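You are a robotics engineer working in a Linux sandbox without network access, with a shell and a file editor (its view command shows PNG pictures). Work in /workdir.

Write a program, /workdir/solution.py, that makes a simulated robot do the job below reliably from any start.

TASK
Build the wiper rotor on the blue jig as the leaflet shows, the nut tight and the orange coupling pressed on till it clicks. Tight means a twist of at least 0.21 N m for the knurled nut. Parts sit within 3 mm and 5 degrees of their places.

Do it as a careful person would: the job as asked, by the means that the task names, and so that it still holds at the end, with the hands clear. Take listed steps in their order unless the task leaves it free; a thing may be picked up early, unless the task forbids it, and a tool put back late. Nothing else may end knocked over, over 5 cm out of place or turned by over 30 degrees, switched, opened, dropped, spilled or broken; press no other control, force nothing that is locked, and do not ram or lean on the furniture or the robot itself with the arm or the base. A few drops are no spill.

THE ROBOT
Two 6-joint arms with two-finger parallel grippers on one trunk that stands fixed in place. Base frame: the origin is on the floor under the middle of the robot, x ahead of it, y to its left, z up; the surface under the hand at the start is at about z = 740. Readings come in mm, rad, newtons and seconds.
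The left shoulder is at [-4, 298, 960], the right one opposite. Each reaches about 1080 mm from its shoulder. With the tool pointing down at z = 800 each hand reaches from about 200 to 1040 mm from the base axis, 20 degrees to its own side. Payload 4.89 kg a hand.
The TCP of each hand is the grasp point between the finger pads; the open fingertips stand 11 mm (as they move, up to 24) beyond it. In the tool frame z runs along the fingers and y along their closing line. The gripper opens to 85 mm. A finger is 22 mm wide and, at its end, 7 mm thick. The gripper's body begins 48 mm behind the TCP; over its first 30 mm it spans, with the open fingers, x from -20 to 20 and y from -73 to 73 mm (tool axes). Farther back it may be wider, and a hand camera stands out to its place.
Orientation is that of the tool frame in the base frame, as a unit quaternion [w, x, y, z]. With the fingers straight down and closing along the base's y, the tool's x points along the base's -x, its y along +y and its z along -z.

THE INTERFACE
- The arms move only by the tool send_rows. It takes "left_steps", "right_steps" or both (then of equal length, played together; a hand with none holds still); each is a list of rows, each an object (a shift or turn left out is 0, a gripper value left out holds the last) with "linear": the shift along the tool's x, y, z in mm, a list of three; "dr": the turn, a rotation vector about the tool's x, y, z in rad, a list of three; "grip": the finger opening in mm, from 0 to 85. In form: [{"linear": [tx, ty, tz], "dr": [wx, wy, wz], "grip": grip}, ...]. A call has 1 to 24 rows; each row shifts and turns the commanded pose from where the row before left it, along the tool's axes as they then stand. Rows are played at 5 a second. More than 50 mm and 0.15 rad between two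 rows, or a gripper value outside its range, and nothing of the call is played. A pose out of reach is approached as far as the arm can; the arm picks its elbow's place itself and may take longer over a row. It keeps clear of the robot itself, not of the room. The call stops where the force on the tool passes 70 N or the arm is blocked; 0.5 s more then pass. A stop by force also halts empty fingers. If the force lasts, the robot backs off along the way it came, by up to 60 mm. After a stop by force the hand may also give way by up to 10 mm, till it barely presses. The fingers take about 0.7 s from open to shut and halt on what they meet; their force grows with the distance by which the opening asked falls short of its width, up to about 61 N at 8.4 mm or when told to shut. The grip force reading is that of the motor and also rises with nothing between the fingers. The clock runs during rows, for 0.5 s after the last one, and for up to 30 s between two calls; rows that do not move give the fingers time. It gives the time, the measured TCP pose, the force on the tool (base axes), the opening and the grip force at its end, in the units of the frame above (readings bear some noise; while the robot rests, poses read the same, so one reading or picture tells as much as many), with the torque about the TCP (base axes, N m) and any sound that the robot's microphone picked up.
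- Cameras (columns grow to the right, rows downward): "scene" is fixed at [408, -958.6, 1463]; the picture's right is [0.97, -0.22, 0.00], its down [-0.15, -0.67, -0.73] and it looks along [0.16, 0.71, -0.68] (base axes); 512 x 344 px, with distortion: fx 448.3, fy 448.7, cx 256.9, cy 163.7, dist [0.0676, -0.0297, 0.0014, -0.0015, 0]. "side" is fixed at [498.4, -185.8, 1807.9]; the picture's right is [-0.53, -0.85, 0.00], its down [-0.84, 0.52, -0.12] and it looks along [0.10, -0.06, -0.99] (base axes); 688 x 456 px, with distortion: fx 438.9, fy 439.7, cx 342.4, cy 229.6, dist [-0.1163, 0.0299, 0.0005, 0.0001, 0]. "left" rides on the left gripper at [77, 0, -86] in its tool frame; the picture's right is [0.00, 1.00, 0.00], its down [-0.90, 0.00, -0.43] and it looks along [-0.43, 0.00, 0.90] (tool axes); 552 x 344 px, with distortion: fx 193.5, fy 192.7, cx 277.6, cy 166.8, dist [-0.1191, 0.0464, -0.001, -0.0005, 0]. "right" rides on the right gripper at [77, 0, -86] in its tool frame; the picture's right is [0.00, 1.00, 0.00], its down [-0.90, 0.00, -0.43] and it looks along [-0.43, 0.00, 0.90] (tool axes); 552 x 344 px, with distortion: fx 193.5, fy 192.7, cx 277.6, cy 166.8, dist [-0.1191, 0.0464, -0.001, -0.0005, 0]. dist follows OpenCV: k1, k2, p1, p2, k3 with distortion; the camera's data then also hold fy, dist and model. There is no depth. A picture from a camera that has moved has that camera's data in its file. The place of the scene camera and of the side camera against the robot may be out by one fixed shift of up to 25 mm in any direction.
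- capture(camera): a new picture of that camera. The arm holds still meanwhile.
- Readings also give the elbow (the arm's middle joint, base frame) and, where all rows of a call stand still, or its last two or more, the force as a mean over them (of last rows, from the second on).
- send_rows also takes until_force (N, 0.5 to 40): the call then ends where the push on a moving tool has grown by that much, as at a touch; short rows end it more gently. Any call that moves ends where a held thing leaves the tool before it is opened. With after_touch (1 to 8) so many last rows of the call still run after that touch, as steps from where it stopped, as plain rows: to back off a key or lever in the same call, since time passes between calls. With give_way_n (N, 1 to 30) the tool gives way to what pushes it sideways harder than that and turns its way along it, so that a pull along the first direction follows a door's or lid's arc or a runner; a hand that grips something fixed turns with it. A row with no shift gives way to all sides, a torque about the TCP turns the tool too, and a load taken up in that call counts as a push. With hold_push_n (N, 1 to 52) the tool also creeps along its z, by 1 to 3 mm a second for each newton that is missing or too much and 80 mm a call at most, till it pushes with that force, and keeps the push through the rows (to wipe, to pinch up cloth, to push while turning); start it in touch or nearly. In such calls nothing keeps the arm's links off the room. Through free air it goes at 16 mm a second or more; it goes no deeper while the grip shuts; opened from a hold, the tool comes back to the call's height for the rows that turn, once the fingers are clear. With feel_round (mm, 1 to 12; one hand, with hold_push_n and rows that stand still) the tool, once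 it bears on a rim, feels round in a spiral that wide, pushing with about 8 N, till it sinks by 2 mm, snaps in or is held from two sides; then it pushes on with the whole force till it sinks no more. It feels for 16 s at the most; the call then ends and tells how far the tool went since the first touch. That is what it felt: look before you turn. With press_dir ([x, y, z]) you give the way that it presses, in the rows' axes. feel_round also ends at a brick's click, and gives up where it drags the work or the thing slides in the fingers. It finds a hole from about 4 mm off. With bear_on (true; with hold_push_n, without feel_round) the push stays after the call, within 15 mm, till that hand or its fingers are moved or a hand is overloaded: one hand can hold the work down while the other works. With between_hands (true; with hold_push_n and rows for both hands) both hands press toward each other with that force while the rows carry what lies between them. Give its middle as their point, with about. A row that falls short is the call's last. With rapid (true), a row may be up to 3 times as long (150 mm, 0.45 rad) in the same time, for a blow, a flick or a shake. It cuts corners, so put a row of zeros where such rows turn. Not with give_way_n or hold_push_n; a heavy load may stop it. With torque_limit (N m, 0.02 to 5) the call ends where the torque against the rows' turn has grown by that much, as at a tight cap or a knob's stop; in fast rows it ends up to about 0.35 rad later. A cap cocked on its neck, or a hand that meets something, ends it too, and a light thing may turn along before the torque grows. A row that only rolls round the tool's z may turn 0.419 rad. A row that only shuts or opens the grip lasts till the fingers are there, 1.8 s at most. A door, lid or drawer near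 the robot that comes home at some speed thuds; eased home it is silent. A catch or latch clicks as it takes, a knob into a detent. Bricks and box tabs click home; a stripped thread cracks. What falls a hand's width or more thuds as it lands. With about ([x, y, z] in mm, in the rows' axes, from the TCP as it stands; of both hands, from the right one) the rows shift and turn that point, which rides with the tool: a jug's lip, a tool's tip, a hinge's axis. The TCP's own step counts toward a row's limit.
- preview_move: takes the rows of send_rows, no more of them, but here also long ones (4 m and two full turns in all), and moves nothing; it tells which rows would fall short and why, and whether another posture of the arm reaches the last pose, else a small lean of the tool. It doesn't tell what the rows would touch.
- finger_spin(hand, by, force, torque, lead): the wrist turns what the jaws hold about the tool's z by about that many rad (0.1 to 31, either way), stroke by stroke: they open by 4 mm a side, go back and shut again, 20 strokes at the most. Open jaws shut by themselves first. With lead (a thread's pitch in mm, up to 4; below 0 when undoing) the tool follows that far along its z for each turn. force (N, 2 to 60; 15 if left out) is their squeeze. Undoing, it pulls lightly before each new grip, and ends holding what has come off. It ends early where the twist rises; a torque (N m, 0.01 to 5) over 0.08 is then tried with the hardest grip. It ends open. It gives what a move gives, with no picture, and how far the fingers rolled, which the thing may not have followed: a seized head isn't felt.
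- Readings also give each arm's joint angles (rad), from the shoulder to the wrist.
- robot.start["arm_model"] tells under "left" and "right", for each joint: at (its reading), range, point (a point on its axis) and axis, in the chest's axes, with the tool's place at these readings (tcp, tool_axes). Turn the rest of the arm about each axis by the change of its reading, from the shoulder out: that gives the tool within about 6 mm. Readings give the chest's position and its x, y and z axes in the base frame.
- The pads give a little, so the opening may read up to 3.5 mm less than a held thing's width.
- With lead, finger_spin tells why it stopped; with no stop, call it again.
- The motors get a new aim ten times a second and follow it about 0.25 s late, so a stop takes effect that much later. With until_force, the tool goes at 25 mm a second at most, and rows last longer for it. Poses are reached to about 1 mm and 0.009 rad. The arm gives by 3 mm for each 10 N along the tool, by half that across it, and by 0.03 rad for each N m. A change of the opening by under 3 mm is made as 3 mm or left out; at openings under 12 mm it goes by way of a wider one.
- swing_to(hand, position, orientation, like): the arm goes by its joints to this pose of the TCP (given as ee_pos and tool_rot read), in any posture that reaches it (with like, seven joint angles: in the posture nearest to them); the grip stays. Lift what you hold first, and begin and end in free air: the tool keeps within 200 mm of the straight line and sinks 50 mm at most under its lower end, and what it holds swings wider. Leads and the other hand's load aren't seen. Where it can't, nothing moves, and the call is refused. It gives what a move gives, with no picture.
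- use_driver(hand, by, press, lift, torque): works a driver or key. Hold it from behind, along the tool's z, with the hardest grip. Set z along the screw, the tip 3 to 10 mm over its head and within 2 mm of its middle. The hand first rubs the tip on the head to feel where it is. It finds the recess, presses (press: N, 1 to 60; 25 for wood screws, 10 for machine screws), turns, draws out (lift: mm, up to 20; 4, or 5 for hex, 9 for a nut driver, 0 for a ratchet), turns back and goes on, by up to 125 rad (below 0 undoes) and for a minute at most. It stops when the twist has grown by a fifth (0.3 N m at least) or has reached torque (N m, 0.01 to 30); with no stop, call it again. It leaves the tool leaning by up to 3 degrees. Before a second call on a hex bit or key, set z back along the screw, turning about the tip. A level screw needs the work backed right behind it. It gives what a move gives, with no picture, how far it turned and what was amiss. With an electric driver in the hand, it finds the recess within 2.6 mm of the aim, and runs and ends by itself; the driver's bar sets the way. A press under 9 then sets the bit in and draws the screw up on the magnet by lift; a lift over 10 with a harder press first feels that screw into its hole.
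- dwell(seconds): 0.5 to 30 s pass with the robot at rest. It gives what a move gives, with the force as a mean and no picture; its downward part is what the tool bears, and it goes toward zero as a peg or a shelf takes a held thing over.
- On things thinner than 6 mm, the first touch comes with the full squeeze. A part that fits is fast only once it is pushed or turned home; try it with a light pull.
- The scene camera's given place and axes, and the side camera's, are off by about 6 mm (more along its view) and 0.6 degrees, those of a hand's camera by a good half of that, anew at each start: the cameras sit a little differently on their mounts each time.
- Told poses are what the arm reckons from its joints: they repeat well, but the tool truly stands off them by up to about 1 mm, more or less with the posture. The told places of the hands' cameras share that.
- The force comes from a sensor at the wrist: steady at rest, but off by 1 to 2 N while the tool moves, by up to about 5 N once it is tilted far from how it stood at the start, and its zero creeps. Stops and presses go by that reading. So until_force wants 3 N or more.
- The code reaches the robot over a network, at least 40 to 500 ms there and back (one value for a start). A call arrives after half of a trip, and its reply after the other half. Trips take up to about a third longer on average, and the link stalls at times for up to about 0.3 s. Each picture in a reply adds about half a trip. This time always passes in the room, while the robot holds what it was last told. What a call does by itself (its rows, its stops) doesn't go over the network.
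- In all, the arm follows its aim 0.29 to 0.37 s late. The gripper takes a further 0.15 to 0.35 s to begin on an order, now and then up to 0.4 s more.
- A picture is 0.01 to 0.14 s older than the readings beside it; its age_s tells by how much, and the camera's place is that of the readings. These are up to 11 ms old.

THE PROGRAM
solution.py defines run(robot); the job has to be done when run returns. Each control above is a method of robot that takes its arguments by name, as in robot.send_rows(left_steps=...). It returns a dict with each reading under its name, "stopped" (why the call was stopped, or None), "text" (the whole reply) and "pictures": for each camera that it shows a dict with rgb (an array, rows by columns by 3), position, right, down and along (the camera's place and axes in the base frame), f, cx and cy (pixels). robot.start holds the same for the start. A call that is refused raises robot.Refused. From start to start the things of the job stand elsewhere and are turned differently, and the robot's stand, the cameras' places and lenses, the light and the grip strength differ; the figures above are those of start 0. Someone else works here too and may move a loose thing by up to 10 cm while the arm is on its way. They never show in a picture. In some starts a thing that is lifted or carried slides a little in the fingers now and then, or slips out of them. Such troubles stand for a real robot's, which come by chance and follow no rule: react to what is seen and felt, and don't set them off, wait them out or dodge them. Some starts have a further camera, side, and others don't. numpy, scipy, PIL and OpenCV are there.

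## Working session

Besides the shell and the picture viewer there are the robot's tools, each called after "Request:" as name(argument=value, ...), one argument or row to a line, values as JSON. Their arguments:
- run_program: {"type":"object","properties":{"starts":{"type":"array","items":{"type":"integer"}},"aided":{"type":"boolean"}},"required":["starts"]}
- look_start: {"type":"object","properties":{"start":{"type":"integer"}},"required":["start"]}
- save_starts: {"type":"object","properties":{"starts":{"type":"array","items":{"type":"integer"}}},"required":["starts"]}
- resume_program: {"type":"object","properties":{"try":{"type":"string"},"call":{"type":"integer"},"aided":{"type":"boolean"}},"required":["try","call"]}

Start 0 reads:
time: 0.0
left_ee_pos: [560.5, 8.3, 1060.7]
left_tool_rot: [0.0, 0.0, 1.0, 0.0]
left_ft_force: [0.0, 0.0, 0.0]
left_ft_torque: [0.0, 0.0, 0.0]
left_grip_width: 85.2
left_grip_force: 0.1
left_joint angles: [0.48, 0.351, 0.0, 1.363, 1.716, 1.571, 0.482]
left_elbow: [186.1, 346.0, 1359.0]
right_ee_pos: [520.8, -476.1, 1064.2]
right_tool_rot: [0.0, 0.0, 1.0, 0.0]
right_ft_force: [0.0, 0.0, 0.0]
right_ft_torque: [0.0, 0.0, 0.0]
right_grip_width: 85.2
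right_grip_force: 0.1
right_joint angles: [-0.415, -0.094, 0.0, 1.862, 1.768, 1.571, -0.415]
right_elbow: [26.0, -397.0, 1383.0]
chest position: [-0.1, 0.1, 959.9]
chest axes: [[1.0, 0.0004, 0.0], [-0.0004, 1.0, 0.0], [0.0, 0.0, 1.0]]
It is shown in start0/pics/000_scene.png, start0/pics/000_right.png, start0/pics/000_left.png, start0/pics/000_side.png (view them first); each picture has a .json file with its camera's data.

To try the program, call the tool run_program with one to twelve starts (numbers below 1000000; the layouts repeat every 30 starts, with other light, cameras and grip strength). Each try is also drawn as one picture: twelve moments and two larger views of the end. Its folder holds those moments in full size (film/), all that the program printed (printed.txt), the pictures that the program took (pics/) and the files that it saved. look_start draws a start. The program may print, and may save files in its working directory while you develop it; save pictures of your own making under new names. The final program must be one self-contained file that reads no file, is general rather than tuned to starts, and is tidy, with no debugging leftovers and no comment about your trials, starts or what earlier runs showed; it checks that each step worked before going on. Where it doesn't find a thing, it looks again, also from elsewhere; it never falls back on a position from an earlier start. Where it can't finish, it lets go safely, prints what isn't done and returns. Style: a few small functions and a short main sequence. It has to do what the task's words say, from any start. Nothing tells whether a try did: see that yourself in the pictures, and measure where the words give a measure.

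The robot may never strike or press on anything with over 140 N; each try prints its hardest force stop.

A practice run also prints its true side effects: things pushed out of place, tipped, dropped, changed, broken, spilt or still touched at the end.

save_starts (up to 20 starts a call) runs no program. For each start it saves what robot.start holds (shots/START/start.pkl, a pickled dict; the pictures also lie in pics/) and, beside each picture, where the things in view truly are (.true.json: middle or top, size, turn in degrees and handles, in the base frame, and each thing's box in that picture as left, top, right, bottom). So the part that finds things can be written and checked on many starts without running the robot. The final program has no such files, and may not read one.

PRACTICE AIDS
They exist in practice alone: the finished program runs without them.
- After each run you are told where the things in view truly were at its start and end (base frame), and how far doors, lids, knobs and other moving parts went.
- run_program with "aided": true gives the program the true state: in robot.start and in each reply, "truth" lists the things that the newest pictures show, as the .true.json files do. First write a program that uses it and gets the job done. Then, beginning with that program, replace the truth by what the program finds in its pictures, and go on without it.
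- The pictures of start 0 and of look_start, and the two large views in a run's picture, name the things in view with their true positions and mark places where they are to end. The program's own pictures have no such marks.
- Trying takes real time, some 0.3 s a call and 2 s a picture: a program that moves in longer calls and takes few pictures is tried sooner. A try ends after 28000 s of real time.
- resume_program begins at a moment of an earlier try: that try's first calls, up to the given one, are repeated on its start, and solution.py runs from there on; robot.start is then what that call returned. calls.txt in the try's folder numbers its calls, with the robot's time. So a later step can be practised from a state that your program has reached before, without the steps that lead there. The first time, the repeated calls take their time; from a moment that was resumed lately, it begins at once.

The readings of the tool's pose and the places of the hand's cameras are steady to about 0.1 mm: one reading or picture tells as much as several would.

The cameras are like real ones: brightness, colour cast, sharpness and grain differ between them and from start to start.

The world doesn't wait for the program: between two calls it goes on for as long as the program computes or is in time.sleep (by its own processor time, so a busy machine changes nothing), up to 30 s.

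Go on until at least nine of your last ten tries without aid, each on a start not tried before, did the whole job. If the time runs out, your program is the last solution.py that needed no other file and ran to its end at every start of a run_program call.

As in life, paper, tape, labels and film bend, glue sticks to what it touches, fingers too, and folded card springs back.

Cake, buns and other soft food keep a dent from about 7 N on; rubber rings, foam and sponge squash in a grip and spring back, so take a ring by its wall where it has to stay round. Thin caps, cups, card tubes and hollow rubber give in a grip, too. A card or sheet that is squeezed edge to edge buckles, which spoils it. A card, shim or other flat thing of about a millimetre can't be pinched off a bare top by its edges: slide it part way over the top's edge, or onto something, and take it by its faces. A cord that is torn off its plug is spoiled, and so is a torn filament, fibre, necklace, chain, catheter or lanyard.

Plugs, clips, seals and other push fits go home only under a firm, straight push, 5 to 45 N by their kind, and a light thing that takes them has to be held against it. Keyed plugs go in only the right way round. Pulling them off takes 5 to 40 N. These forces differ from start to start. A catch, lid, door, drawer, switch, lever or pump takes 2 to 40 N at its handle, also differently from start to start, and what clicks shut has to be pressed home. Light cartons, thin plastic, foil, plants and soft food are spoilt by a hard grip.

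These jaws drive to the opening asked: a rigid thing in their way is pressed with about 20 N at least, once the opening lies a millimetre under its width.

```bash
cd /workdir; ls -laR . | head -50; cat start0/pics/*.json; nproc; free -g; python3 -V; pip list 2>/dev/null
```

```text
.:
total 16
drwxr-xr-x  4 agent agent 4096 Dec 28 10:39 .
drwxr-xr-x 22 root  root  4096 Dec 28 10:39 ..
drwxr-xr-x  2 agent agent 4096 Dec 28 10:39 pics
drwxr-xr-x  3 agent agent 4096 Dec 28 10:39 start0

./pics:
total 8
drwxr-xr-x 2 agent agent 4096 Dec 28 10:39 .
drwxr-xr-x 4 agent agent 4096 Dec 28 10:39 ..

./start0:
total 12
drwxr-xr-x 3 agent agent 4096 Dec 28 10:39 .
drwxr-xr-x 4 agent agent 4096 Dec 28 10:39 ..
drwxr-xr-x 2 agent agent 4096 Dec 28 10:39 pics

./start0/pics:
total 1200
drwxr-xr-x 2 agent agent   4096 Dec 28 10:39 .
drwxr-xr-x 3 agent agent   4096 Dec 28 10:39 ..
-rw-r--r-- 1 agent agent    271 Jan  1  1970 000_left.json
-rw-r--r-- 1 agent agent 241642 Jan  1  1970 000_left.png
-rw-r--r-- 1 agent agent    272 Jan  1  1970 000_right.json
-rw-r--r-- 1 agent agent 237126 Jan  1  1970 000_right.png
-rw-r--r-- 1 agent agent    275 Jan  1  1970 000_scene.json
-rw-r--r-- 1 agent agent 257299 Jan  1  1970 000_scene.png
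-rw-r--r-- 1 agent agent    274 Jan  1  1970 000_side.json
-rw-r--r-- 1 agent agent 465908 Jan  1  1970 000_side.png
{"position": [484.1, 8.1, 1146.1], "right": [0.0004, 1.0, -0.0005], "down": [0.903, -0.0001, 0.4297], "along": [0.4297, -0.0006, -0.9029], "f": 193.5, "cx": 277.6, "cy": 166.8, "fy": 192.7, "dist": [-0.1191, 0.0464, -0.001, -0.0005, 0], "model": "radial", "age_s": 0.029}{"position": [444.4, -475.8, 1150.3], "right": [0.0014, 1.0, 0.0001], "down": [0.903, -0.0012, 0.4298], "along": [0.4298, -0.0005, -0.903], "f": 193.5, "cx": 277.6, "cy": 166.8, "fy": 192.7, "dist": [-0.1191, 0.0464, -0.001, -0.0005, 0], "model": "radial", "age_s": 0.043}{"position": [408.0, -958.6, 1463.0], "right": [0.9745, -0.2246, 0.0], "down": [-0.1537, -0.6671, -0.729], "along": [0.1637, 0.7103, -0.6846], "f": 448.3, "cx": 256.9, "cy": 163.7, "fy": 448.7, "dist": [0.0676, -0.0297, 0.0014, -0.0015, 0], "model": "radial", "age_s": 0.075}{"position": [498.4, -185.8, 1807.9], "right": [-0.5268, -0.85, 0.0], "down": [-0.8437, 0.5229, -0.1211], "along": [0.1029, -0.0638, -0.9926], "f": 438.9, "cx": 342.4, "cy": 229.6, "fy": 439.7, "dist": [-0.1163, 0.0299, 0.0005, 0.0001, 0], "model": "radial", "age_s": 0.056}2
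               total        used        free      shared  buff/cache   available
Mem:               3           0           3           0           0           3
Swap:              0           0           0
Python 3.13.15
```

View /workdir/start0/pics/000_scene.png

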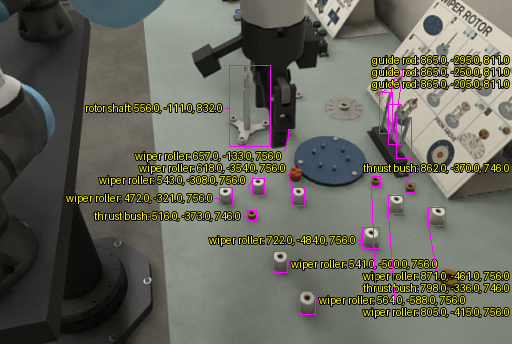

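View /workdir/start0/pics/000_right.png

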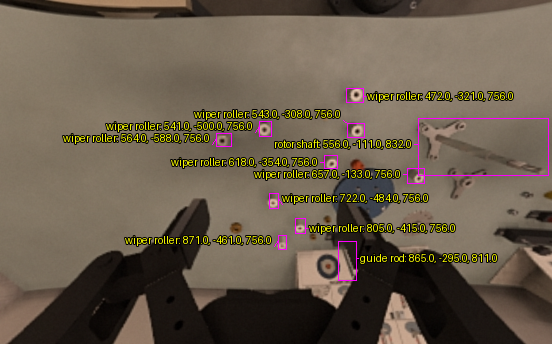

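View /workdir/start0/pics/000_left.png

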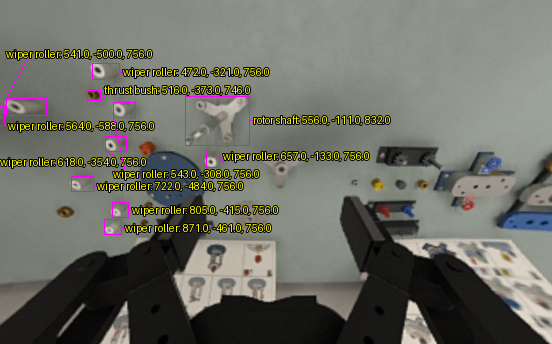

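View /workdir/start0/pics/000_side.png

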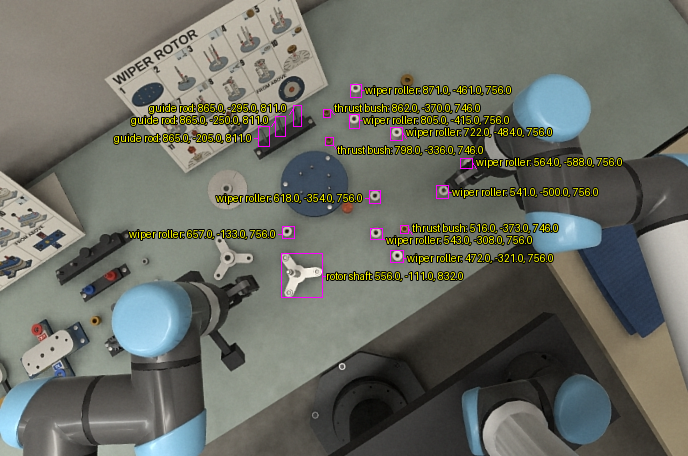

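Request:
save_starts(
  starts=[0,1,2,3,4,5,6,7,8,9,10,11,12,13,14],
)

```text
shots/0: start.pkl, pics/000_scene.true.json, pics/000_right.true.json, pics/000_left.true.json, pics/000_side.true.json
shots/1: start.pkl, pics/000_scene.true.json, pics/000_right.true.json, pics/000_left.true.json, pics/000_side.true.json
shots/2: start.pkl, pics/000_scene.true.json, pics/000_right.true.json, pics/000_left.true.json, pics/000_side.true.json
shots/3: start.pkl, pics/000_scene.true.json, pics/000_right.true.json, pics/000_left.true.json, pics/000_side.true.json
shots/4: start.pkl, pics/000_scene.true.json, pics/000_right.true.json, pics/000_left.true.json, pics/000_side.true.json
shots/5: start.pkl, pics/000_scene.true.json, pics/000_right.true.json, pics/000_left.true.json, pics/000_side.true.json
shots/6: start.pkl, pics/000_scene.true.json, pics/000_right.true.json, pics/000_left.true.json, pics/000_side.true.json
shots/7: start.pkl, pics/000_scene.true.json, pics/000_right.true.json, pics/000_left.true.json, pics/000_side.true.json
shots/8: start.pkl, pics/000_scene.true.json, pics/000_right.true.json, pics/000_left.true.json, pics/000_side.true.json
shots/9: start.pkl, pics/000_scene.true.json, pics/000_right.true.json, pics/000_left.true.json, pics/000_side.true.json
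shots/10: start.pkl, pics/000_scene.true.json, pics/000_right.true.json, pics/000_left.true.json, pics/000_side.true.json
shots/11: start.pkl, pics/000_scene.true.json, pics/000_right.true.json, pics/000_left.true.json, pics/000_side.true.json
shots/12: start.pkl, pics/000_scene.true.json, pics/000_right.true.json, pics/000_left.true.json, pics/000_side.true.json
shots/13: start.pkl, pics/000_scene.true.json, pics/000_right.true.json, pics/000_left.true.json, pics/000_side.true.json
shots/14: start.pkl, pics/000_scene.true.json, pics/000_right.true.json, pics/000_left.true.json, pics/000_side.true.json
```

Request:
save_starts(
  starts=[15,16,17,18,19,20,21,22,23,24,25,26,27,28,29],
)

```text
shots/15: start.pkl, pics/000_scene.true.json, pics/000_right.true.json, pics/000_left.true.json, pics/000_side.true.json
shots/16: start.pkl, pics/000_scene.true.json, pics/000_right.true.json, pics/000_left.true.json, pics/000_side.true.json
shots/17: start.pkl, pics/000_scene.true.json, pics/000_right.true.json, pics/000_left.true.json, pics/000_side.true.json
shots/18: start.pkl, pics/000_scene.true.json, pics/000_right.true.json, pics/000_left.true.json, pics/000_side.true.json
shots/19: start.pkl, pics/000_scene.true.json, pics/000_right.true.json, pics/000_left.true.json, pics/000_side.true.json
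shots/20: start.pkl, pics/000_scene.true.json, pics/000_right.true.json, pics/000_left.true.json, pics/000_side.true.json
shots/21: start.pkl, pics/000_scene.true.json, pics/000_right.true.json, pics/000_left.true.json, pics/000_side.true.json
shots/22: start.pkl, pics/000_scene.true.json, pics/000_right.true.json, pics/000_left.true.json, pics/000_side.true.json
shots/23: start.pkl, pics/000_scene.true.json, pics/000_right.true.json, pics/000_left.true.json, pics/000_side.true.json
shots/24: start.pkl, pics/000_scene.true.json, pics/000_right.true.json, pics/000_left.true.json, pics/000_side.true.json
shots/25: start.pkl, pics/000_scene.true.json, pics/000_right.true.json, pics/000_left.true.json, pics/000_side.true.json
shots/26: start.pkl, pics/000_scene.true.json, pics/000_right.true.json, pics/000_left.true.json, pics/000_side.true.json
shots/27: start.pkl, pics/000_scene.true.json, pics/000_right.true.json, pics/000_left.true.json, pics/000_side.true.json
shots/28: start.pkl, pics/000_scene.true.json, pics/000_right.true.json, pics/000_left.true.json, pics/000_side.true.json
shots/29: start.pkl, pics/000_scene.true.json, pics/000_right.true.json, pics/000_left.true.json, pics/000_side.true.json
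```

```bash
cd /workdir; ls -R shots/0; cat shots/0/pics/000_side.true.json; echo; python3 -c "
import pickle
d=pickle.load(open('shots/0/start.pkl','rb'))
for k,v in d.items():
    if k=='pictures':
        for c,p in v.items(): print(c,{a:(b if a!='rgb' else b.shape) for a,b in p.items()})
    else: print(k,':',v)
"; python3 -c "
import numpy, scipy, cv2, PIL; print(numpy.__version__, scipy.__version__, cv2.__version__, PIL.__version__)
import importlib
for m in ['matplotlib','sklearn','torch','skimage','numba','mujoco']:
    try: importlib.import_module(m); print(m,'yes')
    except Exception as e: print(m,'no')"; which gcc g++ cc
```

```text
shots/0:
pics
start.pkl

shots/0/pics:
000_left.json
000_left.png
000_left.true.json
000_right.json
000_right.png
000_right.true.json
000_scene.json
000_scene.png
000_scene.true.json
000_side.json
000_side.png
000_side.true.json
{"time_s": 0.0, "things": [{"name": "rotor shaft", "centre": [556.0, -111.0, 832.0], "size": [105.0, 94.0, 184.0], "yaw": 154.0, "tilt": 0, "foot_top_z": [740.0, 924.0], "box": [281, 253, 322, 297]}, {"name": "guide rod", "centre": [865.0, -205.0, 811.0], "size": [8.0, 8.0, 134.0], "yaw": -90.0, "tilt": 0, "foot_top_z": [744.0, 878.0], "box": [258, 126, 269, 146]}, {"name": "thrust bush", "centre": [862.0, -370.0, 746.0], "size": [18.0, 18.0, 12.0], "yaw": -103.0, "tilt": 0, "foot_top_z": [740.0, 752.0], "box": [323, 109, 330, 117]}, {"name": "wiper roller", "centre": [657.0, -133.0, 756.0], "size": [24.0, 24.0, 32.0], "yaw": -4.0, "tilt": 0, "foot_top_z": [740.0, 772.0], "box": [282, 226, 294, 238]}, {"name": "wiper roller", "centre": [564.0, -588.0, 756.0], "size": [24.0, 24.0, 32.0], "yaw": -176.0, "tilt": 0, "foot_top_z": [740.0, 772.0], "box": [460, 158, 472, 168]}, {"name": "wiper roller", "centre":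 [541.0, -500.0, 756.0], "size": [24.0, 24.0, 32.0], "yaw": -165.0, "tilt": 0, "foot_top_z": [740.0, 772.0], "box": [436, 185, 448, 198]}, {"name": "guide rod", "centre": [865.0, -250.0, 811.0], "size": [8.0, 8.0, 134.0], "yaw": -90.0, "tilt": 0, "foot_top_z": [744.0, 878.0], "box": [275, 116, 285, 136]}, {"name": "thrust bush", "centre": [516.0, -373.0, 746.0], "size": [18.0, 18.0, 12.0], "yaw": -72.0, "tilt": 0, "foot_top_z": [740.0, 752.0], "box": [400, 225, 408, 233]}, {"name": "wiper roller", "centre": [472.0, -321.0, 756.0], "size": [24.0, 24.0, 32.0], "yaw": 108.0, "tilt": 0, "foot_top_z": [740.0, 772.0], "box": [390, 250, 403, 262]}, {"name": "wiper roller", "centre": [871.0, -461.0, 756.0], "size": [24.0, 24.0, 32.0], "yaw": 50.0, "tilt": 0, "foot_top_z": [740.0, 772.0], "box": [350, 84, 361, 97]}, {"name": "wiper roller", "centre": [722.0, -484.0, 756.0], "size": [24.0, 24.0, 32.0], "yaw": -118.0, "tilt": 0, "foot_top_z": [740.0, 772.0], "box": [390, 127, 402, 140]}, {"name": "guide rod", "centre": [865.0, -295.0, 811.0], "size": [8.0, 8.0, 134.0], "yaw": -90.0, "tilt": 0, "foot_top_z": [744.0, 878.0], "box": [293, 105, 301, 126]}, {"name": "thrust bush", "centre": [798.0, -336.0, 746.0], "size": [18.0, 18.0, 12.0], "yaw": 141.0, "tilt": 0, "foot_top_z": [740.0, 752.0], "box": [325, 137, 333, 145]}, {"name": "wiper roller", "centre": [805.0, -415.0, 756.0], "size": [24.0, 24.0, 32.0], "yaw": -14.0, "tilt": 0, "foot_top_z": [740.0, 772.0], "box": [349, 114, 359, 128]}, {"name": "wiper roller", "centre": [618.0, -354.0, 756.0], "size": [24.0, 24.0, 32.0], "yaw": -91.0, "tilt": 0, "foot_top_z": [740.0, 772.0], "box": [369, 190, 380, 203]}, {"name": "wiper roller", "centre": [543.0, -308.0, 756.0], "size": [24.0, 24.0, 32.0], "yaw": 1.0, "tilt": 0, "foot_top_z": [740.0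, 772.0], "box": [370, 228, 382, 239]}]}
stopped : None
text : time: 0.0
left_ee_pos: [560.5, 8.3, 1060.7]
left_tool_rot: [0.0, 0.0, 1.0, 0.0]
left_ft_force: [0.0, 0.0, 0.0]
left_ft_torque: [0.0, 0.0, 0.0]
left_grip_width: 85.2
left_grip_force: 0.1
left_joint angles: [0.48, 0.351, 0.0, 1.363, 1.716, 1.571, 0.482]
left_elbow: [186.1, 346.0, 1359.0]
right_ee_pos: [520.8, -476.1, 1064.2]
right_tool_rot: [0.0, 0.0, 1.0, 0.0]
right_ft_force: [0.0, 0.0, 0.0]
right_ft_torque: [0.0, 0.0, 0.0]
right_grip_width: 85.2
right_grip_force: 0.1
right_joint angles: [-0.415, -0.094, 0.0, 1.862, 1.768, 1.571, -0.415]
right_elbow: [26.0, -397.0, 1383.0]
chest position: [-0.1, 0.1, 959.9]
chest axes: [[1.0, 0.0004, 0.0], [-0.0004, 1.0, 0.0], [0.0, 0.0, 1.0]]
time : 0.0
left_ee_pos : [560.5, 8.3, 1060.7]
left_tool_rot : [0.0, 0.0, 1.0, 0.0]
left_ft_force : [0.0, 0.0, 0.0]
left_ft_torque : [0.0, 0.0, 0.0]
left_grip_width : 85.2
left_grip_force : 0.1
left_joint angles : [0.48, 0.351, 0.0, 1.363, 1.716, 1.571, 0.482]
left_elbow : [186.1, 346.0, 1359.0]
right_ee_pos : [520.8, -476.1, 1064.2]
right_tool_rot : [0.0, 0.0, 1.0, 0.0]
right_ft_force : [0.0, 0.0, 0.0]
right_ft_torque : [0.0, 0.0, 0.0]
right_grip_width : 85.2
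right_grip_force : 0.1
right_joint angles : [-0.415, -0.094, 0.0, 1.862, 1.768, 1.571, -0.415]
right_elbow : [26.0, -397.0, 1383.0]
chest position : [-0.1, 0.1, 959.9]
chest axes : [[1.0, 0.0004, 0.0], [-0.0004, 1.0, 0.0], [0.0, 0.0, 1.0]]
scene {'position': array([ 408. , -958.6, 1463. ]), 'right': array([ 0.9745, -0.2246,  0.    ]), 'down': array([-0.1537, -0.6671, -0.729 ]), 'along': array([ 0.1637,  0.7103, -0.6846]), 'f': 448.3, 'cx': 256.9, 'cy': 163.7, 'fy': 448.7, 'dist': array([ 0.0676, -0.0297,  0.0014, -0.0015,  0.    ]), 'model': 'radial', 'age_s': 0.075, 'rgb': (344, 512, 3)}
right {'position': array([ 444.4, -475.8, 1150.3]), 'right': array([1.4e-03, 1.0e+00, 1.0e-04]), 'down': array([ 0.903 , -0.0012,  0.4298]), 'along': array([ 4.298e-01, -5.000e-04, -9.030e-01]), 'f': 193.5, 'cx': 277.6, 'cy': 166.8, 'fy': 192.7, 'dist': array([-0.1191,  0.0464, -0.001 , -0.0005,  0.    ]), 'model': 'radial', 'age_s': 0.043, 'rgb': (344, 552, 3)}
left {'position': array([ 484.1,    8.1, 1146.1]), 'right': array([ 4.e-04,  1.e+00, -5.e-04]), 'down': array([ 9.030e-01, -1.000e-04,  4.297e-01]), 'along': array([ 4.297e-01, -6.000e-04, -9.029e-01]), 'f': 193.5, 'cx': 277.6, 'cy': 166.8, 'fy': 192.7, 'dist': array([-0.1191,  0.0464, -0.001 , -0.0005,  0.    ]), 'model': 'radial', 'age_s': 0.029, 'rgb': (344, 552, 3)}
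side {'position': array([ 498.4, -185.8, 1807.9]), 'right': array([-0.5268, -0.85  ,  0.    ]), 'down': array([-0.8437,  0.5229, -0.1211]), 'along': array([ 0.1029, -0.0638, -0.9926]), 'f': 438.9, 'cx': 342.4, 'cy': 229.6, 'fy': 439.7, 'dist': array([-1.163e-01,  2.990e-02,  5.000e-04,  1.000e-04,  0.000e+00]), 'model': 'radial', 'age_s': 0.056, 'rgb': (456, 688, 3)}
arm_model : {'left': {'at': [0.48066, 0.35151, 0.0, 1.36328, 1.71514, 1.57045, 0.48101], 'range': [[-2.96706, 2.96706], [-1.65806, 1.95477], [0.0, 0.0], [0.03491, 2.86234], [-1.15192, 4.76475], [-2.96706, 2.96706], [-3.05433, 3.05433]], 'point': [[60.0, 420.0, 0.0], [-3.8, 297.6, 0.0], [-3.8, 297.6, 0.0], [186.5, 346.1, 399.0], [530.5, 166.8, 342.8], [471.8, 54.2, 342.8], [560.5, 7.9, 242.8]], 'axis': [[0.0, 0.0, -1.0], [0.4623, 0.8867, 0.0], [0.0, 0.0, 0.0], [0.4623, 0.8867, 0.0], [-0.4623, -0.8867, 0.0], [0.8867, -0.4623, 0.0003], [-0.0001, 0.0004, 1.0]], 'slides': [False, False, False, False, False, False, False], 'tcp': [560.5, 7.8, 100.8], 'tool_axes': [[-1.0, -0.0005, -0.0001], [-0.0005, 1.0, -0.0004], [0.0001, -0.0004, -1.0]]}, 'right': {'at': [-0.41521, -0.09425, 0.0, 1.86279, 1.76872, 1.57027, -0.41452], 'range': [[-2.96706, 2.96706], [-1.65806, 1.95477], [0.0, 0.0], [0.03491, 2.86234], [-1.15192, 4.76475], [-2.96706, 2.96706], [-3.05433, 3.05433]], 'point': [[60.0, -420.0, 0.0], [115.7, -293.7, 0.0], [115.7, -293.7, 0.0], [26.2, -397.5, 423.1], [377.9, -552.5, 346.2], [429.1, -436.3, 346.2], [520.7, -476.6, 246.2]], 'axis': [[0.0, 0.0, 1.0], [0.4034, 0.915, 0.0], [0.0, 0.0, 0.0], [0.4034, 0.915, 0.0], [-0.4034, -0.915, 0.0], [-0.915, 0.4034, -0.0003], [0.0005, 0.0004, -1.0]], 'slides': [False, False, False, False, False, False, False], 'tcp': [520.8, -476.5, 104.1], 'tool_axes': [[-1.0, 0.0006, -0.0005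], [0.0006, 1.0, 0.0004], [0.0005, 0.0004, -1.0]]}}
2.3.5 1.16.1 4.12.0 12.3.0
matplotlib no
sklearn no
torch no
skimage no
numba no
mujoco yeswhich: no gcc in (/usr/local/sbin:/usr/local/bin:/usr/sbin:/usr/bin:/sbin:/bin)
which: no g++ in (/usr/local/sbin:/usr/local/bin:/usr/sbin:/usr/bin:/sbin:/bin)
which: no cc in (/usr/local/sbin:/usr/local/bin:/usr/sbin:/usr/bin:/sbin:/bin)
```

```bash
cd /workdir; mkdir -p v; python3 -c "
import cv2
for c in ['side','scene','left','right']:
    im=cv2.imread(f'shots/0/pics/000_{c}.png')
    cv2.imwrite(f'v/s0_{c}.png',cv2.resize(im,None,fx=2.5,fy=2.5,interpolation=cv2.INTER_CUBIC))
"
```

```text
(no output)
```

View /workdir/v/s0_side.png

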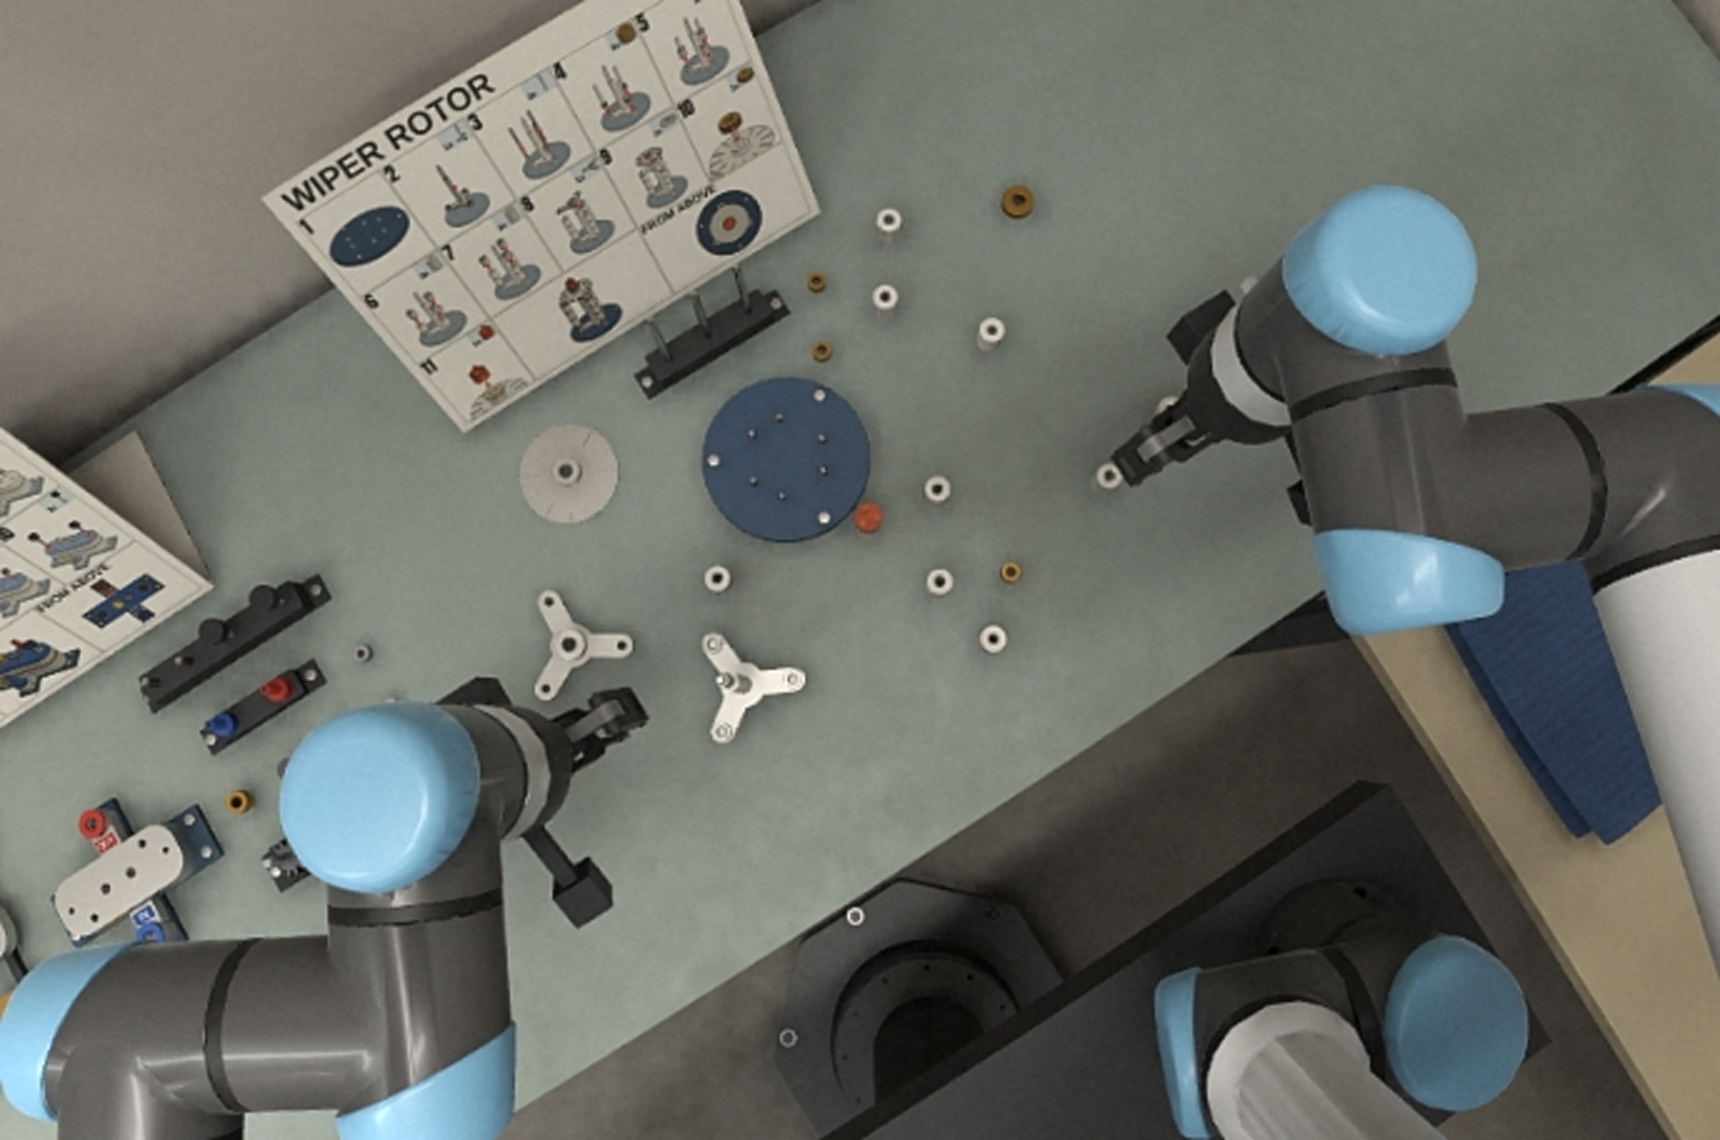

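View /workdir/v/s0_scene.png

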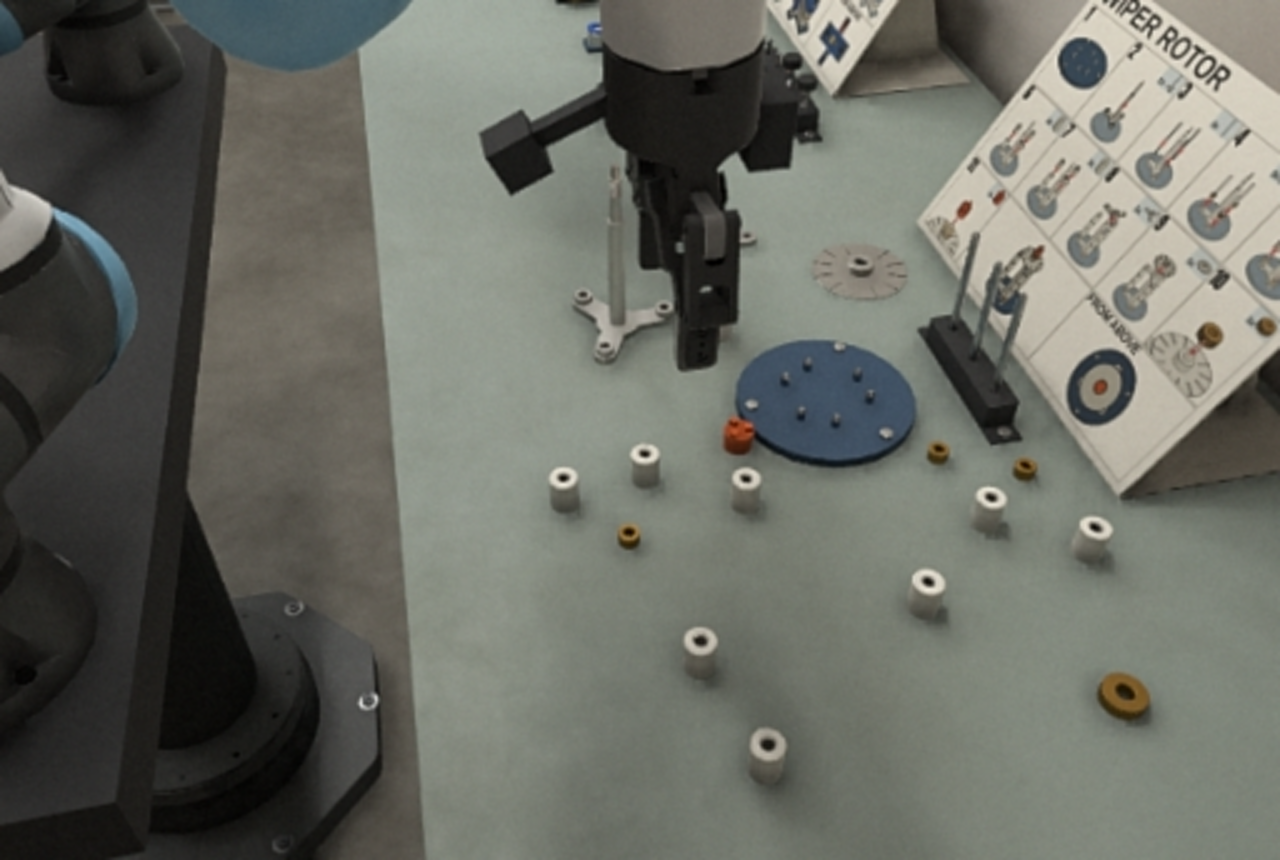

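```bash
cd /workdir; python3 -c "
import cv2, numpy as np
for k in range(5):
    ims=[]
    for s in range(k*6,k*6+6):
        im=cv2.imread(f'shots/{s}/pics/000_side.png')
        im=cv2.resize(im,(688,456))
        cv2.putText(im,str(s),(10,30),0,1,(0,0,255),2)
        ims.append(im)
    cv2.imwrite(f'v/side_{k}.png',np.vstack([np.hstack(ims[:3]),np.hstack(ims[3:])]))
"
python3 - <<'E'
import pickle, json, glob, numpy as np
for s in range(30):
    d=pickle.load(open(f'/workdir/shots/{s}/start.pkl','rb'))
    print(s,d['left_ee_pos'],d['right_ee_pos'],d['left_tool_rot'],d['right_tool_rot'],d['chest position'],{c:(p['rgb'].shape[:2],p['f']) for c,p in d['pictures'].items()})
    T={}
    for f in glob.glob(f'/workdir/shots/{s}/pics/*.true.json'):
        for t in json.load(open(f))['things']:
            T[(t['name'],tuple(t['centre']))]=t
    from collections import Counter
    print('   ',Counter((k[0],tuple(t['size'])) for k,t in T.items()))
E
```

```text
0 [560.5, 8.3, 1060.7] [520.8, -476.1, 1064.2] [0.0, 0.0, 1.0, 0.0] [0.0, 0.0, 1.0, 0.0] [-0.1, 0.1, 959.9] {'scene': ((344, 512), 448.3), 'right': ((344, 552), 193.5), 'left': ((344, 552), 193.5), 'side': ((456, 688), 438.9)}
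    Counter({('wiper roller', (24.0, 24.0, 32.0)): 9, ('guide rod', (8.0, 8.0, 134.0)): 3, ('thrust bush', (18.0, 18.0, 12.0)): 3, ('rotor shaft', (105.0, 94.0, 184.0)): 1})
1 [552.1, 95.6, 1003.9] [558.6, -515.8, 987.5] [0.0, -0.001, 1.0, 0.0] [0.0, 0.0, 1.0, 0.0] [-0.1, 0.0, 959.7] {'scene': ((344, 512), 329.9), 'right': ((344, 552), 193.5), 'left': ((344, 552), 193.5), 'side': ((456, 688), 432.8)}
    Counter({('wiper roller', (24.0, 24.0, 32.0)): 9, ('guide rod', (8.0, 8.0, 134.0)): 3, ('thrust bush', (18.0, 18.0, 12.0)): 3, ('rotor shaft', (105.0, 94.0, 184.0)): 1})
2 [558.4, 51.6, 1021.1] [558.6, -495.7, 988.1] [0.0, 0.0, 1.0, 0.0] [0.0, 0.0, 1.0, 0.0] [0.1, 0.1, 960.0] {'scene': ((344, 512), 393.5), 'right': ((344, 552), 193.5), 'left': ((344, 552), 193.5), 'side': ((456, 688), 547.9)}
    Counter({('wiper roller', (24.0, 24.0, 32.0)): 9, ('guide rod', (8.0, 8.0, 134.0)): 3, ('thrust bush', (18.0, 18.0, 12.0)): 3, ('rotor shaft', (105.0, 94.0, 184.0)): 1})
3 [560.5, -0.4, 1055.8] [508.1, -494.3, 1068.8] [0.0, 0.0, 1.0, 0.0] [0.0, 0.0, 1.0, 0.0] [0.0, 0.1, 959.9] {'scene': ((344, 512), 367.8), 'right': ((344, 552), 193.5), 'left': ((344, 552), 193.5), 'side': ((456, 688), 434.1)}
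    Counter({('wiper roller', (24.0, 24.0, 32.0)): 9, ('guide rod', (8.0, 8.0, 134.0)): 3, ('thrust bush', (18.0, 18.0, 12.0)): 3, ('rotor shaft', (105.0, 94.0, 184.0)): 1})
4 [560.4, 10.0, 1039.1] [417.9, -454.2, 1004.9] [0.0, 0.0, 1.0, 0.0] [-0.001, 0.0, 1.0, 0.0] [0.2, -0.0, 960.1] {'scene': ((344, 512), 373.7), 'right': ((344, 552), 193.5), 'left': ((344, 552), 193.5), 'side': ((456, 688), 531.3)}
    Counter({('wiper roller', (24.0, 24.0, 32.0)): 9, ('guide rod', (8.0, 8.0, 134.0)): 3, ('thrust bush', (18.0, 18.0, 12.0)): 3, ('rotor shaft', (105.0, 94.0, 184.0)): 1})
5 [560.1, 4.3, 991.3] [539.2, -516.5, 1074.3] [0.0, 0.0, 1.0, 0.0] [0.0, 0.0, 1.0, 0.0] [0.1, 0.0, 960.0] {'scene': ((344, 512), 475.4), 'right': ((344, 552), 193.5), 'left': ((344, 552), 193.5), 'side': ((456, 688), 490.6)}
    Counter({('wiper roller', (24.0, 24.0, 32.0)): 9, ('guide rod', (8.0, 8.0, 134.0)): 3, ('thrust bush', (18.0, 18.0, 12.0)): 3, ('rotor shaft', (105.0, 94.0, 184.0)): 1})
6 [645.3, 47.2, 990.4] [607.7, -530.9, 1029.4] [0.001, -0.001, 1.0, 0.0] [0.003, 0.002, 1.0, 0.0] [0.1, 0.1, 960.2] {'scene': ((344, 512), 418.0), 'right': ((344, 552), 193.5), 'left': ((344, 552), 193.5), 'side': ((456, 688), 538.4)}
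    Counter({('wiper roller', (24.0, 24.0, 32.0)): 9, ('guide rod', (8.0, 8.0, 134.0)): 3, ('thrust bush', (18.0, 18.0, 12.0)): 3, ('rotor shaft', (105.0, 94.0, 184.0)): 1})
7 [560.3, -6.4, 994.6] [634.1, -488.0, 990.2] [0.001, 0.0, 1.0, 0.0] [-0.001, 0.0, 1.0, 0.001] [0.2, 0.0, 960.3] {'scene': ((344, 512), 475.7), 'right': ((344, 552), 193.5), 'left': ((344, 552), 193.5), 'side': ((456, 688), 416.8)}
    Counter({('wiper roller', (24.0, 24.0, 32.0)): 9, ('guide rod', (8.0, 8.0, 134.0)): 3, ('thrust bush', (18.0, 18.0, 12.0)): 3, ('rotor shaft', (105.0, 94.0, 184.0)): 1})
8 [554.1, 82.2, 1058.4] [464.3, -402.4, 995.0] [0.0, 0.0, 1.0, 0.0] [0.0, 0.002, 1.0, 0.001] [-0.0, -0.1, 960.1] {'scene': ((344, 512), 415.6), 'right': ((344, 552), 193.5), 'left': ((344, 552), 193.5), 'side': ((456, 688), 457.5)}
    Counter({('wiper roller', (24.0, 24.0, 32.0)): 9, ('guide rod', (8.0, 8.0, 134.0)): 3, ('thrust bush', (18.0, 18.0, 12.0)): 3, ('rotor shaft', (105.0, 94.0, 184.0)): 1})
9 [555.9, 70.6, 1023.0] [588.9, -484.8, 1085.2] [0.0, 0.0, 1.0, 0.0] [0.0, 0.0, 1.0, 0.0] [-0.2, 0.1, 960.2] {'scene': ((344, 512), 455.3), 'right': ((344, 552), 193.5), 'left': ((344, 552), 193.5), 'side': ((456, 688), 479.4)}
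    Counter({('wiper roller', (24.0, 24.0, 32.0)): 9, ('guide rod', (8.0, 8.0, 134.0)): 3, ('thrust bush', (18.0, 18.0, 12.0)): 3, ('rotor shaft', (105.0, 94.0, 184.0)): 1})
10 [554.8, 79.1, 1039.9] [687.6, -416.9, 996.1] [0.0, 0.0, 1.0, 0.0] [0.0, 0.0, 1.0, 0.0] [0.1, -0.1, 959.9] {'scene': ((344, 512), 443.1), 'right': ((344, 552), 193.5), 'left': ((344, 552), 193.5), 'side': ((456, 688), 488.8)}
    Counter({('wiper roller', (24.0, 24.0, 32.0)): 9, ('guide rod', (8.0, 8.0, 134.0)): 3, ('thrust bush', (18.0, 18.0, 12.0)): 3, ('rotor shaft', (105.0, 94.0, 184.0)): 1})
11 [559.7, 33.4, 1052.0] [550.1, -534.1, 1009.0] [-0.001, -0.001, 1.0, 0.0] [0.0, 0.0, 1.0, 0.0] [0.1, 0.2, 960.0] {'scene': ((344, 512), 332.4), 'right': ((344, 552), 193.5), 'left': ((344, 552), 193.5), 'side': ((456, 688), 527.6)}
    Counter({('wiper roller', (24.0, 24.0, 32.0)): 9, ('guide rod', (8.0, 8.0, 134.0)): 3, ('thrust bush', (18.0, 18.0, 12.0)): 3, ('rotor shaft', (105.0, 94.0, 184.0)): 1})
12 [644.8, 49.4, 1013.5] [581.6, -388.2, 996.8] [0.0, 0.0, 1.0, 0.0] [0.0, 0.0, 1.0, 0.0] [0.0, 0.1, 959.9] {'scene': ((344, 512), 404.2), 'right': ((344, 552), 193.5), 'left': ((344, 552), 193.5), 'side': ((456, 688), 539.1)}
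    Counter({('wiper roller', (24.0, 24.0, 32.0)): 9, ('guide rod', (8.0, 8.0, 134.0)): 3, ('thrust bush', (18.0, 18.0, 12.0)): 3, ('rotor shaft', (105.0, 94.0, 184.0)): 1})
13 [656.0, 31.1, 988.2] [584.1, -498.4, 1055.1] [0.0, -0.001, 1.0, 0.001] [0.0, 0.001, 1.0, 0.0] [-0.1, -0.2, 960.1] {'scene': ((344, 512), 460.4), 'right': ((344, 552), 193.5), 'left': ((344, 552), 193.5), 'side': ((456, 688), 468.4)}
    Counter({('wiper roller', (24.0, 24.0, 32.0)): 9, ('guide rod', (8.0, 8.0, 134.0)): 3, ('thrust bush', (18.0, 18.0, 12.0)): 3, ('rotor shaft', (105.0, 94.0, 184.0)): 1})
14 [559.2, -36.9, 1077.0] [370.4, -483.2, 1027.9] [-0.001, -0.001, 1.0, 0.0] [-0.001, 0.0, 1.0, 0.0] [0.1, -0.0, 960.0] {'scene': ((344, 512), 475.7), 'right': ((344, 552), 193.5), 'left': ((344, 552), 193.5), 'side': ((456, 688), 547.9)}
    Counter({('wiper roller', (24.0, 24.0, 32.0)): 9, ('guide rod', (8.0, 8.0, 134.0)): 3, ('thrust bush', (18.0, 18.0, 12.0)): 3, ('rotor shaft', (105.0, 94.0, 184.0)): 1})
15 [559.9, 23.8, 1022.0] [431.4, -457.2, 1048.5] [0.0, 0.0, 1.0, 0.0] [0.001, 0.0, 1.0, 0.0] [-0.0, -0.1, 960.0] {'scene': ((344, 512), 397.6), 'right': ((344, 552), 193.5), 'left': ((344, 552), 193.5), 'side': ((456, 688), 435.3)}
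    Counter({('wiper roller', (24.0, 24.0, 32.0)): 9, ('guide rod', (8.0, 8.0, 134.0)): 3, ('thrust bush', (18.0, 18.0, 12.0)): 3, ('rotor shaft', (105.0, 94.0, 184.0)): 1})
16 [556.7, 66.7, 1078.7] [452.0, -416.3, 987.2] [0.0, -0.003, 1.0, 0.0] [0.001, -0.001, 1.0, -0.001] [-0.0, -0.1, 960.0] {'scene': ((344, 512), 453.9), 'right': ((344, 552), 193.5), 'left': ((344, 552), 193.5), 'side': ((456, 688), 540.6)}
    Counter({('wiper roller', (24.0, 24.0, 32.0)): 9, ('guide rod', (8.0, 8.0, 134.0)): 3, ('thrust bush', (18.0, 18.0, 12.0)): 3, ('rotor shaft', (105.0, 94.0, 184.0)): 1})
17 [560.3, -3.3, 989.4] [590.1, -503.7, 1090.9] [0.0, 0.0, 1.0, 0.0] [0.0, 0.0, 1.0, 0.0] [-0.1, 0.1, 960.1] {'scene': ((344, 512), 475.7), 'right': ((344, 552), 193.5), 'left': ((344, 552), 193.5), 'side': ((456, 688), 544.4)}
    Counter({('wiper roller', (24.0, 24.0, 32.0)): 9, ('guide rod', (8.0, 8.0, 134.0)): 3, ('thrust bush', (18.0, 18.0, 12.0)): 3, ('rotor shaft', (105.0, 94.0, 184.0)): 1})
18 [589.6, 167.0, 1012.5] [597.9, -458.2, 1029.8] [0.0, 0.0, 1.0, 0.0] [0.0, 0.0, 1.0, 0.0] [-0.2, -0.0, 959.9] {'scene': ((344, 512), 374.4), 'right': ((344, 552), 193.5), 'left': ((344, 552), 193.5), 'side': ((456, 688), 441.5)}
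    Counter({('wiper roller', (24.0, 24.0, 32.0)): 9, ('guide rod', (8.0, 8.0, 134.0)): 3, ('thrust bush', (18.0, 18.0, 12.0)): 3, ('rotor shaft', (105.0, 94.0, 184.0)): 1})
19 [560.4, -1.4, 998.2] [427.3, -423.1, 1024.8] [0.0, 0.0, 1.0, 0.0] [0.0, 0.0, 1.0, 0.001] [-0.1, 0.1, 960.1] {'scene': ((344, 512), 434.6), 'right': ((344, 552), 193.5), 'left': ((344, 552), 193.5), 'side': ((456, 688), 547.9)}
    Counter({('wiper roller', (24.0, 24.0, 32.0)): 9, ('guide rod', (8.0, 8.0, 134.0)): 3, ('thrust bush', (18.0, 18.0, 12.0)): 3, ('rotor shaft', (105.0, 94.0, 184.0)): 1})
20 [558.0, -53.8, 1056.4] [533.0, -578.0, 1005.5] [0.0, 0.0, 1.0, 0.0] [0.0, 0.0, 1.0, 0.0] [-0.1, 0.1, 960.1] {'scene': ((344, 512), 377.9), 'right': ((344, 552), 193.5), 'left': ((344, 552), 193.5), 'side': ((456, 688), 498.4)}
    Counter({('wiper roller', (24.0, 24.0, 32.0)): 9, ('guide rod', (8.0, 8.0, 134.0)): 3, ('thrust bush', (18.0, 18.0, 12.0)): 3, ('rotor shaft', (105.0, 94.0, 184.0)): 1})
21 [556.5, 65.2, 1039.4] [521.6, -522.6, 1004.5] [0.0, 0.0, 1.0, 0.0] [-0.001, 0.0, 1.0, 0.0] [0.1, 0.1, 960.0] {'scene': ((344, 512), 349.4), 'right': ((344, 552), 193.5), 'left': ((344, 552), 193.5), 'side': ((456, 688), 444.8)}
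    Counter({('wiper roller', (24.0, 24.0, 32.0)): 9, ('guide rod', (8.0, 8.0, 134.0)): 3, ('thrust bush', (18.0, 18.0, 12.0)): 3, ('rotor shaft', (105.0, 94.0, 184.0)): 1})
22 [646.4, 28.1, 986.4] [571.1, -564.0, 1016.8] [0.0, -0.001, 1.0, 0.0] [0.001, -0.001, 1.0, 0.0] [0.1, 0.1, 960.0] {'scene': ((344, 512), 348.0), 'right': ((344, 552), 193.5), 'left': ((344, 552), 193.5), 'side': ((456, 688), 415.1)}
    Counter({('wiper roller', (24.0, 24.0, 32.0)): 9, ('guide rod', (8.0, 8.0, 134.0)): 3, ('thrust bush', (18.0, 18.0, 12.0)): 3, ('rotor shaft', (105.0, 94.0, 184.0)): 1})
23 [550.0, 108.9, 1082.9] [526.4, -499.0, 990.7] [0.0, -0.001, 1.0, 0.0] [0.0, 0.0, 1.0, 0.0] [0.1, 0.1, 960.2] {'scene': ((344, 512), 475.7), 'right': ((344, 552), 193.5), 'left': ((344, 552), 193.5), 'side': ((456, 688), 489.0)}
    Counter({('wiper roller', (24.0, 24.0, 32.0)): 9, ('guide rod', (8.0, 8.0, 134.0)): 3, ('thrust bush', (18.0, 18.0, 12.0)): 3, ('rotor shaft', (105.0, 94.0, 184.0)): 1})
24 [547.1, 122.7, 990.6] [542.0, -381.8, 982.0] [0.0, 0.0, 1.0, 0.0] [0.0, 0.001, 1.0, 0.0] [0.0, -0.1, 960.0] {'scene': ((344, 512), 434.3), 'right': ((344, 552), 193.5), 'left': ((344, 552), 193.5), 'side': ((456, 688), 528.7)}
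    Counter({('wiper roller', (24.0, 24.0, 32.0)): 9, ('guide rod', (8.0, 8.0, 134.0)): 3, ('thrust bush', (18.0, 18.0, 12.0)): 3, ('rotor shaft', (105.0, 94.0, 184.0)): 1})
25 [560.0, -13.0, 1006.4] [519.2, -579.3, 994.8] [0.0, 0.0, 1.0, 0.0] [-0.001, 0.001, 1.0, 0.001] [-0.0, -0.0, 960.0] {'scene': ((344, 512), 435.0), 'right': ((344, 552), 193.5), 'left': ((344, 552), 193.5), 'side': ((456, 688), 521.2)}
    Counter({('wiper roller', (24.0, 24.0, 32.0)): 9, ('guide rod', (8.0, 8.0, 134.0)): 3, ('thrust bush', (18.0, 18.0, 12.0)): 3, ('rotor shaft', (105.0, 94.0, 184.0)): 1})
26 [554.3, 82.4, 985.9] [481.4, -418.2, 1087.2] [0.0, 0.0, 1.0, 0.0] [0.0, -0.001, 1.0, 0.0] [-0.1, 0.1, 960.0] {'scene': ((344, 512), 402.7), 'right': ((344, 552), 193.5), 'left': ((344, 552), 193.5), 'side': ((456, 688), 468.2)}
    Counter({('wiper roller', (24.0, 24.0, 32.0)): 9, ('guide rod', (8.0, 8.0, 134.0)): 3, ('thrust bush', (18.0, 18.0, 12.0)): 3, ('rotor shaft', (105.0, 94.0, 184.0)): 1})
27 [560.4, 17.7, 1028.2] [539.4, -463.3, 986.5] [-0.001, -0.001, 1.0, 0.0] [0.0, 0.0, 1.0, 0.001] [-0.1, -0.1, 960.0] {'scene': ((344, 512), 392.0), 'right': ((344, 552), 193.5), 'left': ((344, 552), 193.5), 'side': ((456, 688), 463.2)}
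    Counter({('wiper roller', (24.0, 24.0, 32.0)): 9, ('guide rod', (8.0, 8.0, 134.0)): 3, ('thrust bush', (18.0, 18.0, 12.0)): 3, ('rotor shaft', (105.0, 94.0, 184.0)): 1})
28 [646.1, 23.8, 998.4] [494.1, -585.1, 1020.7] [0.0, 0.0, 1.0, 0.0] [0.0, -0.002, 1.0, -0.001] [0.0, -0.2, 960.1] {'scene': ((344, 512), 475.7), 'right': ((344, 552), 193.5), 'left': ((344, 552), 193.5), 'side': ((456, 688), 510.3)}
    Counter({('wiper roller', (24.0, 24.0, 32.0)): 9, ('guide rod', (8.0, 8.0, 134.0)): 3, ('thrust bush', (18.0, 18.0, 12.0)): 3, ('rotor shaft', (105.0, 94.0, 184.0)): 1})
29 [467.4, -78.7, 1003.9] [432.5, -580.2, 1089.1] [-0.001, -0.001, 1.0, 0.0] [-0.001, 0.0, 1.0, -0.001] [0.1, -0.0, 959.9] {'scene': ((344, 512), 417.0), 'right': ((344, 552), 193.5), 'left': ((344, 552), 193.5), 'side': ((456, 688), 484.1)}
    Counter({('wiper roller', (24.0, 24.0, 32.0)): 9, ('guide rod', (8.0, 8.0, 134.0)): 3, ('thrust bush', (18.0, 18.0, 12.0)): 3, ('rotor shaft', (105.0, 94.0, 184.0)): 1})
```

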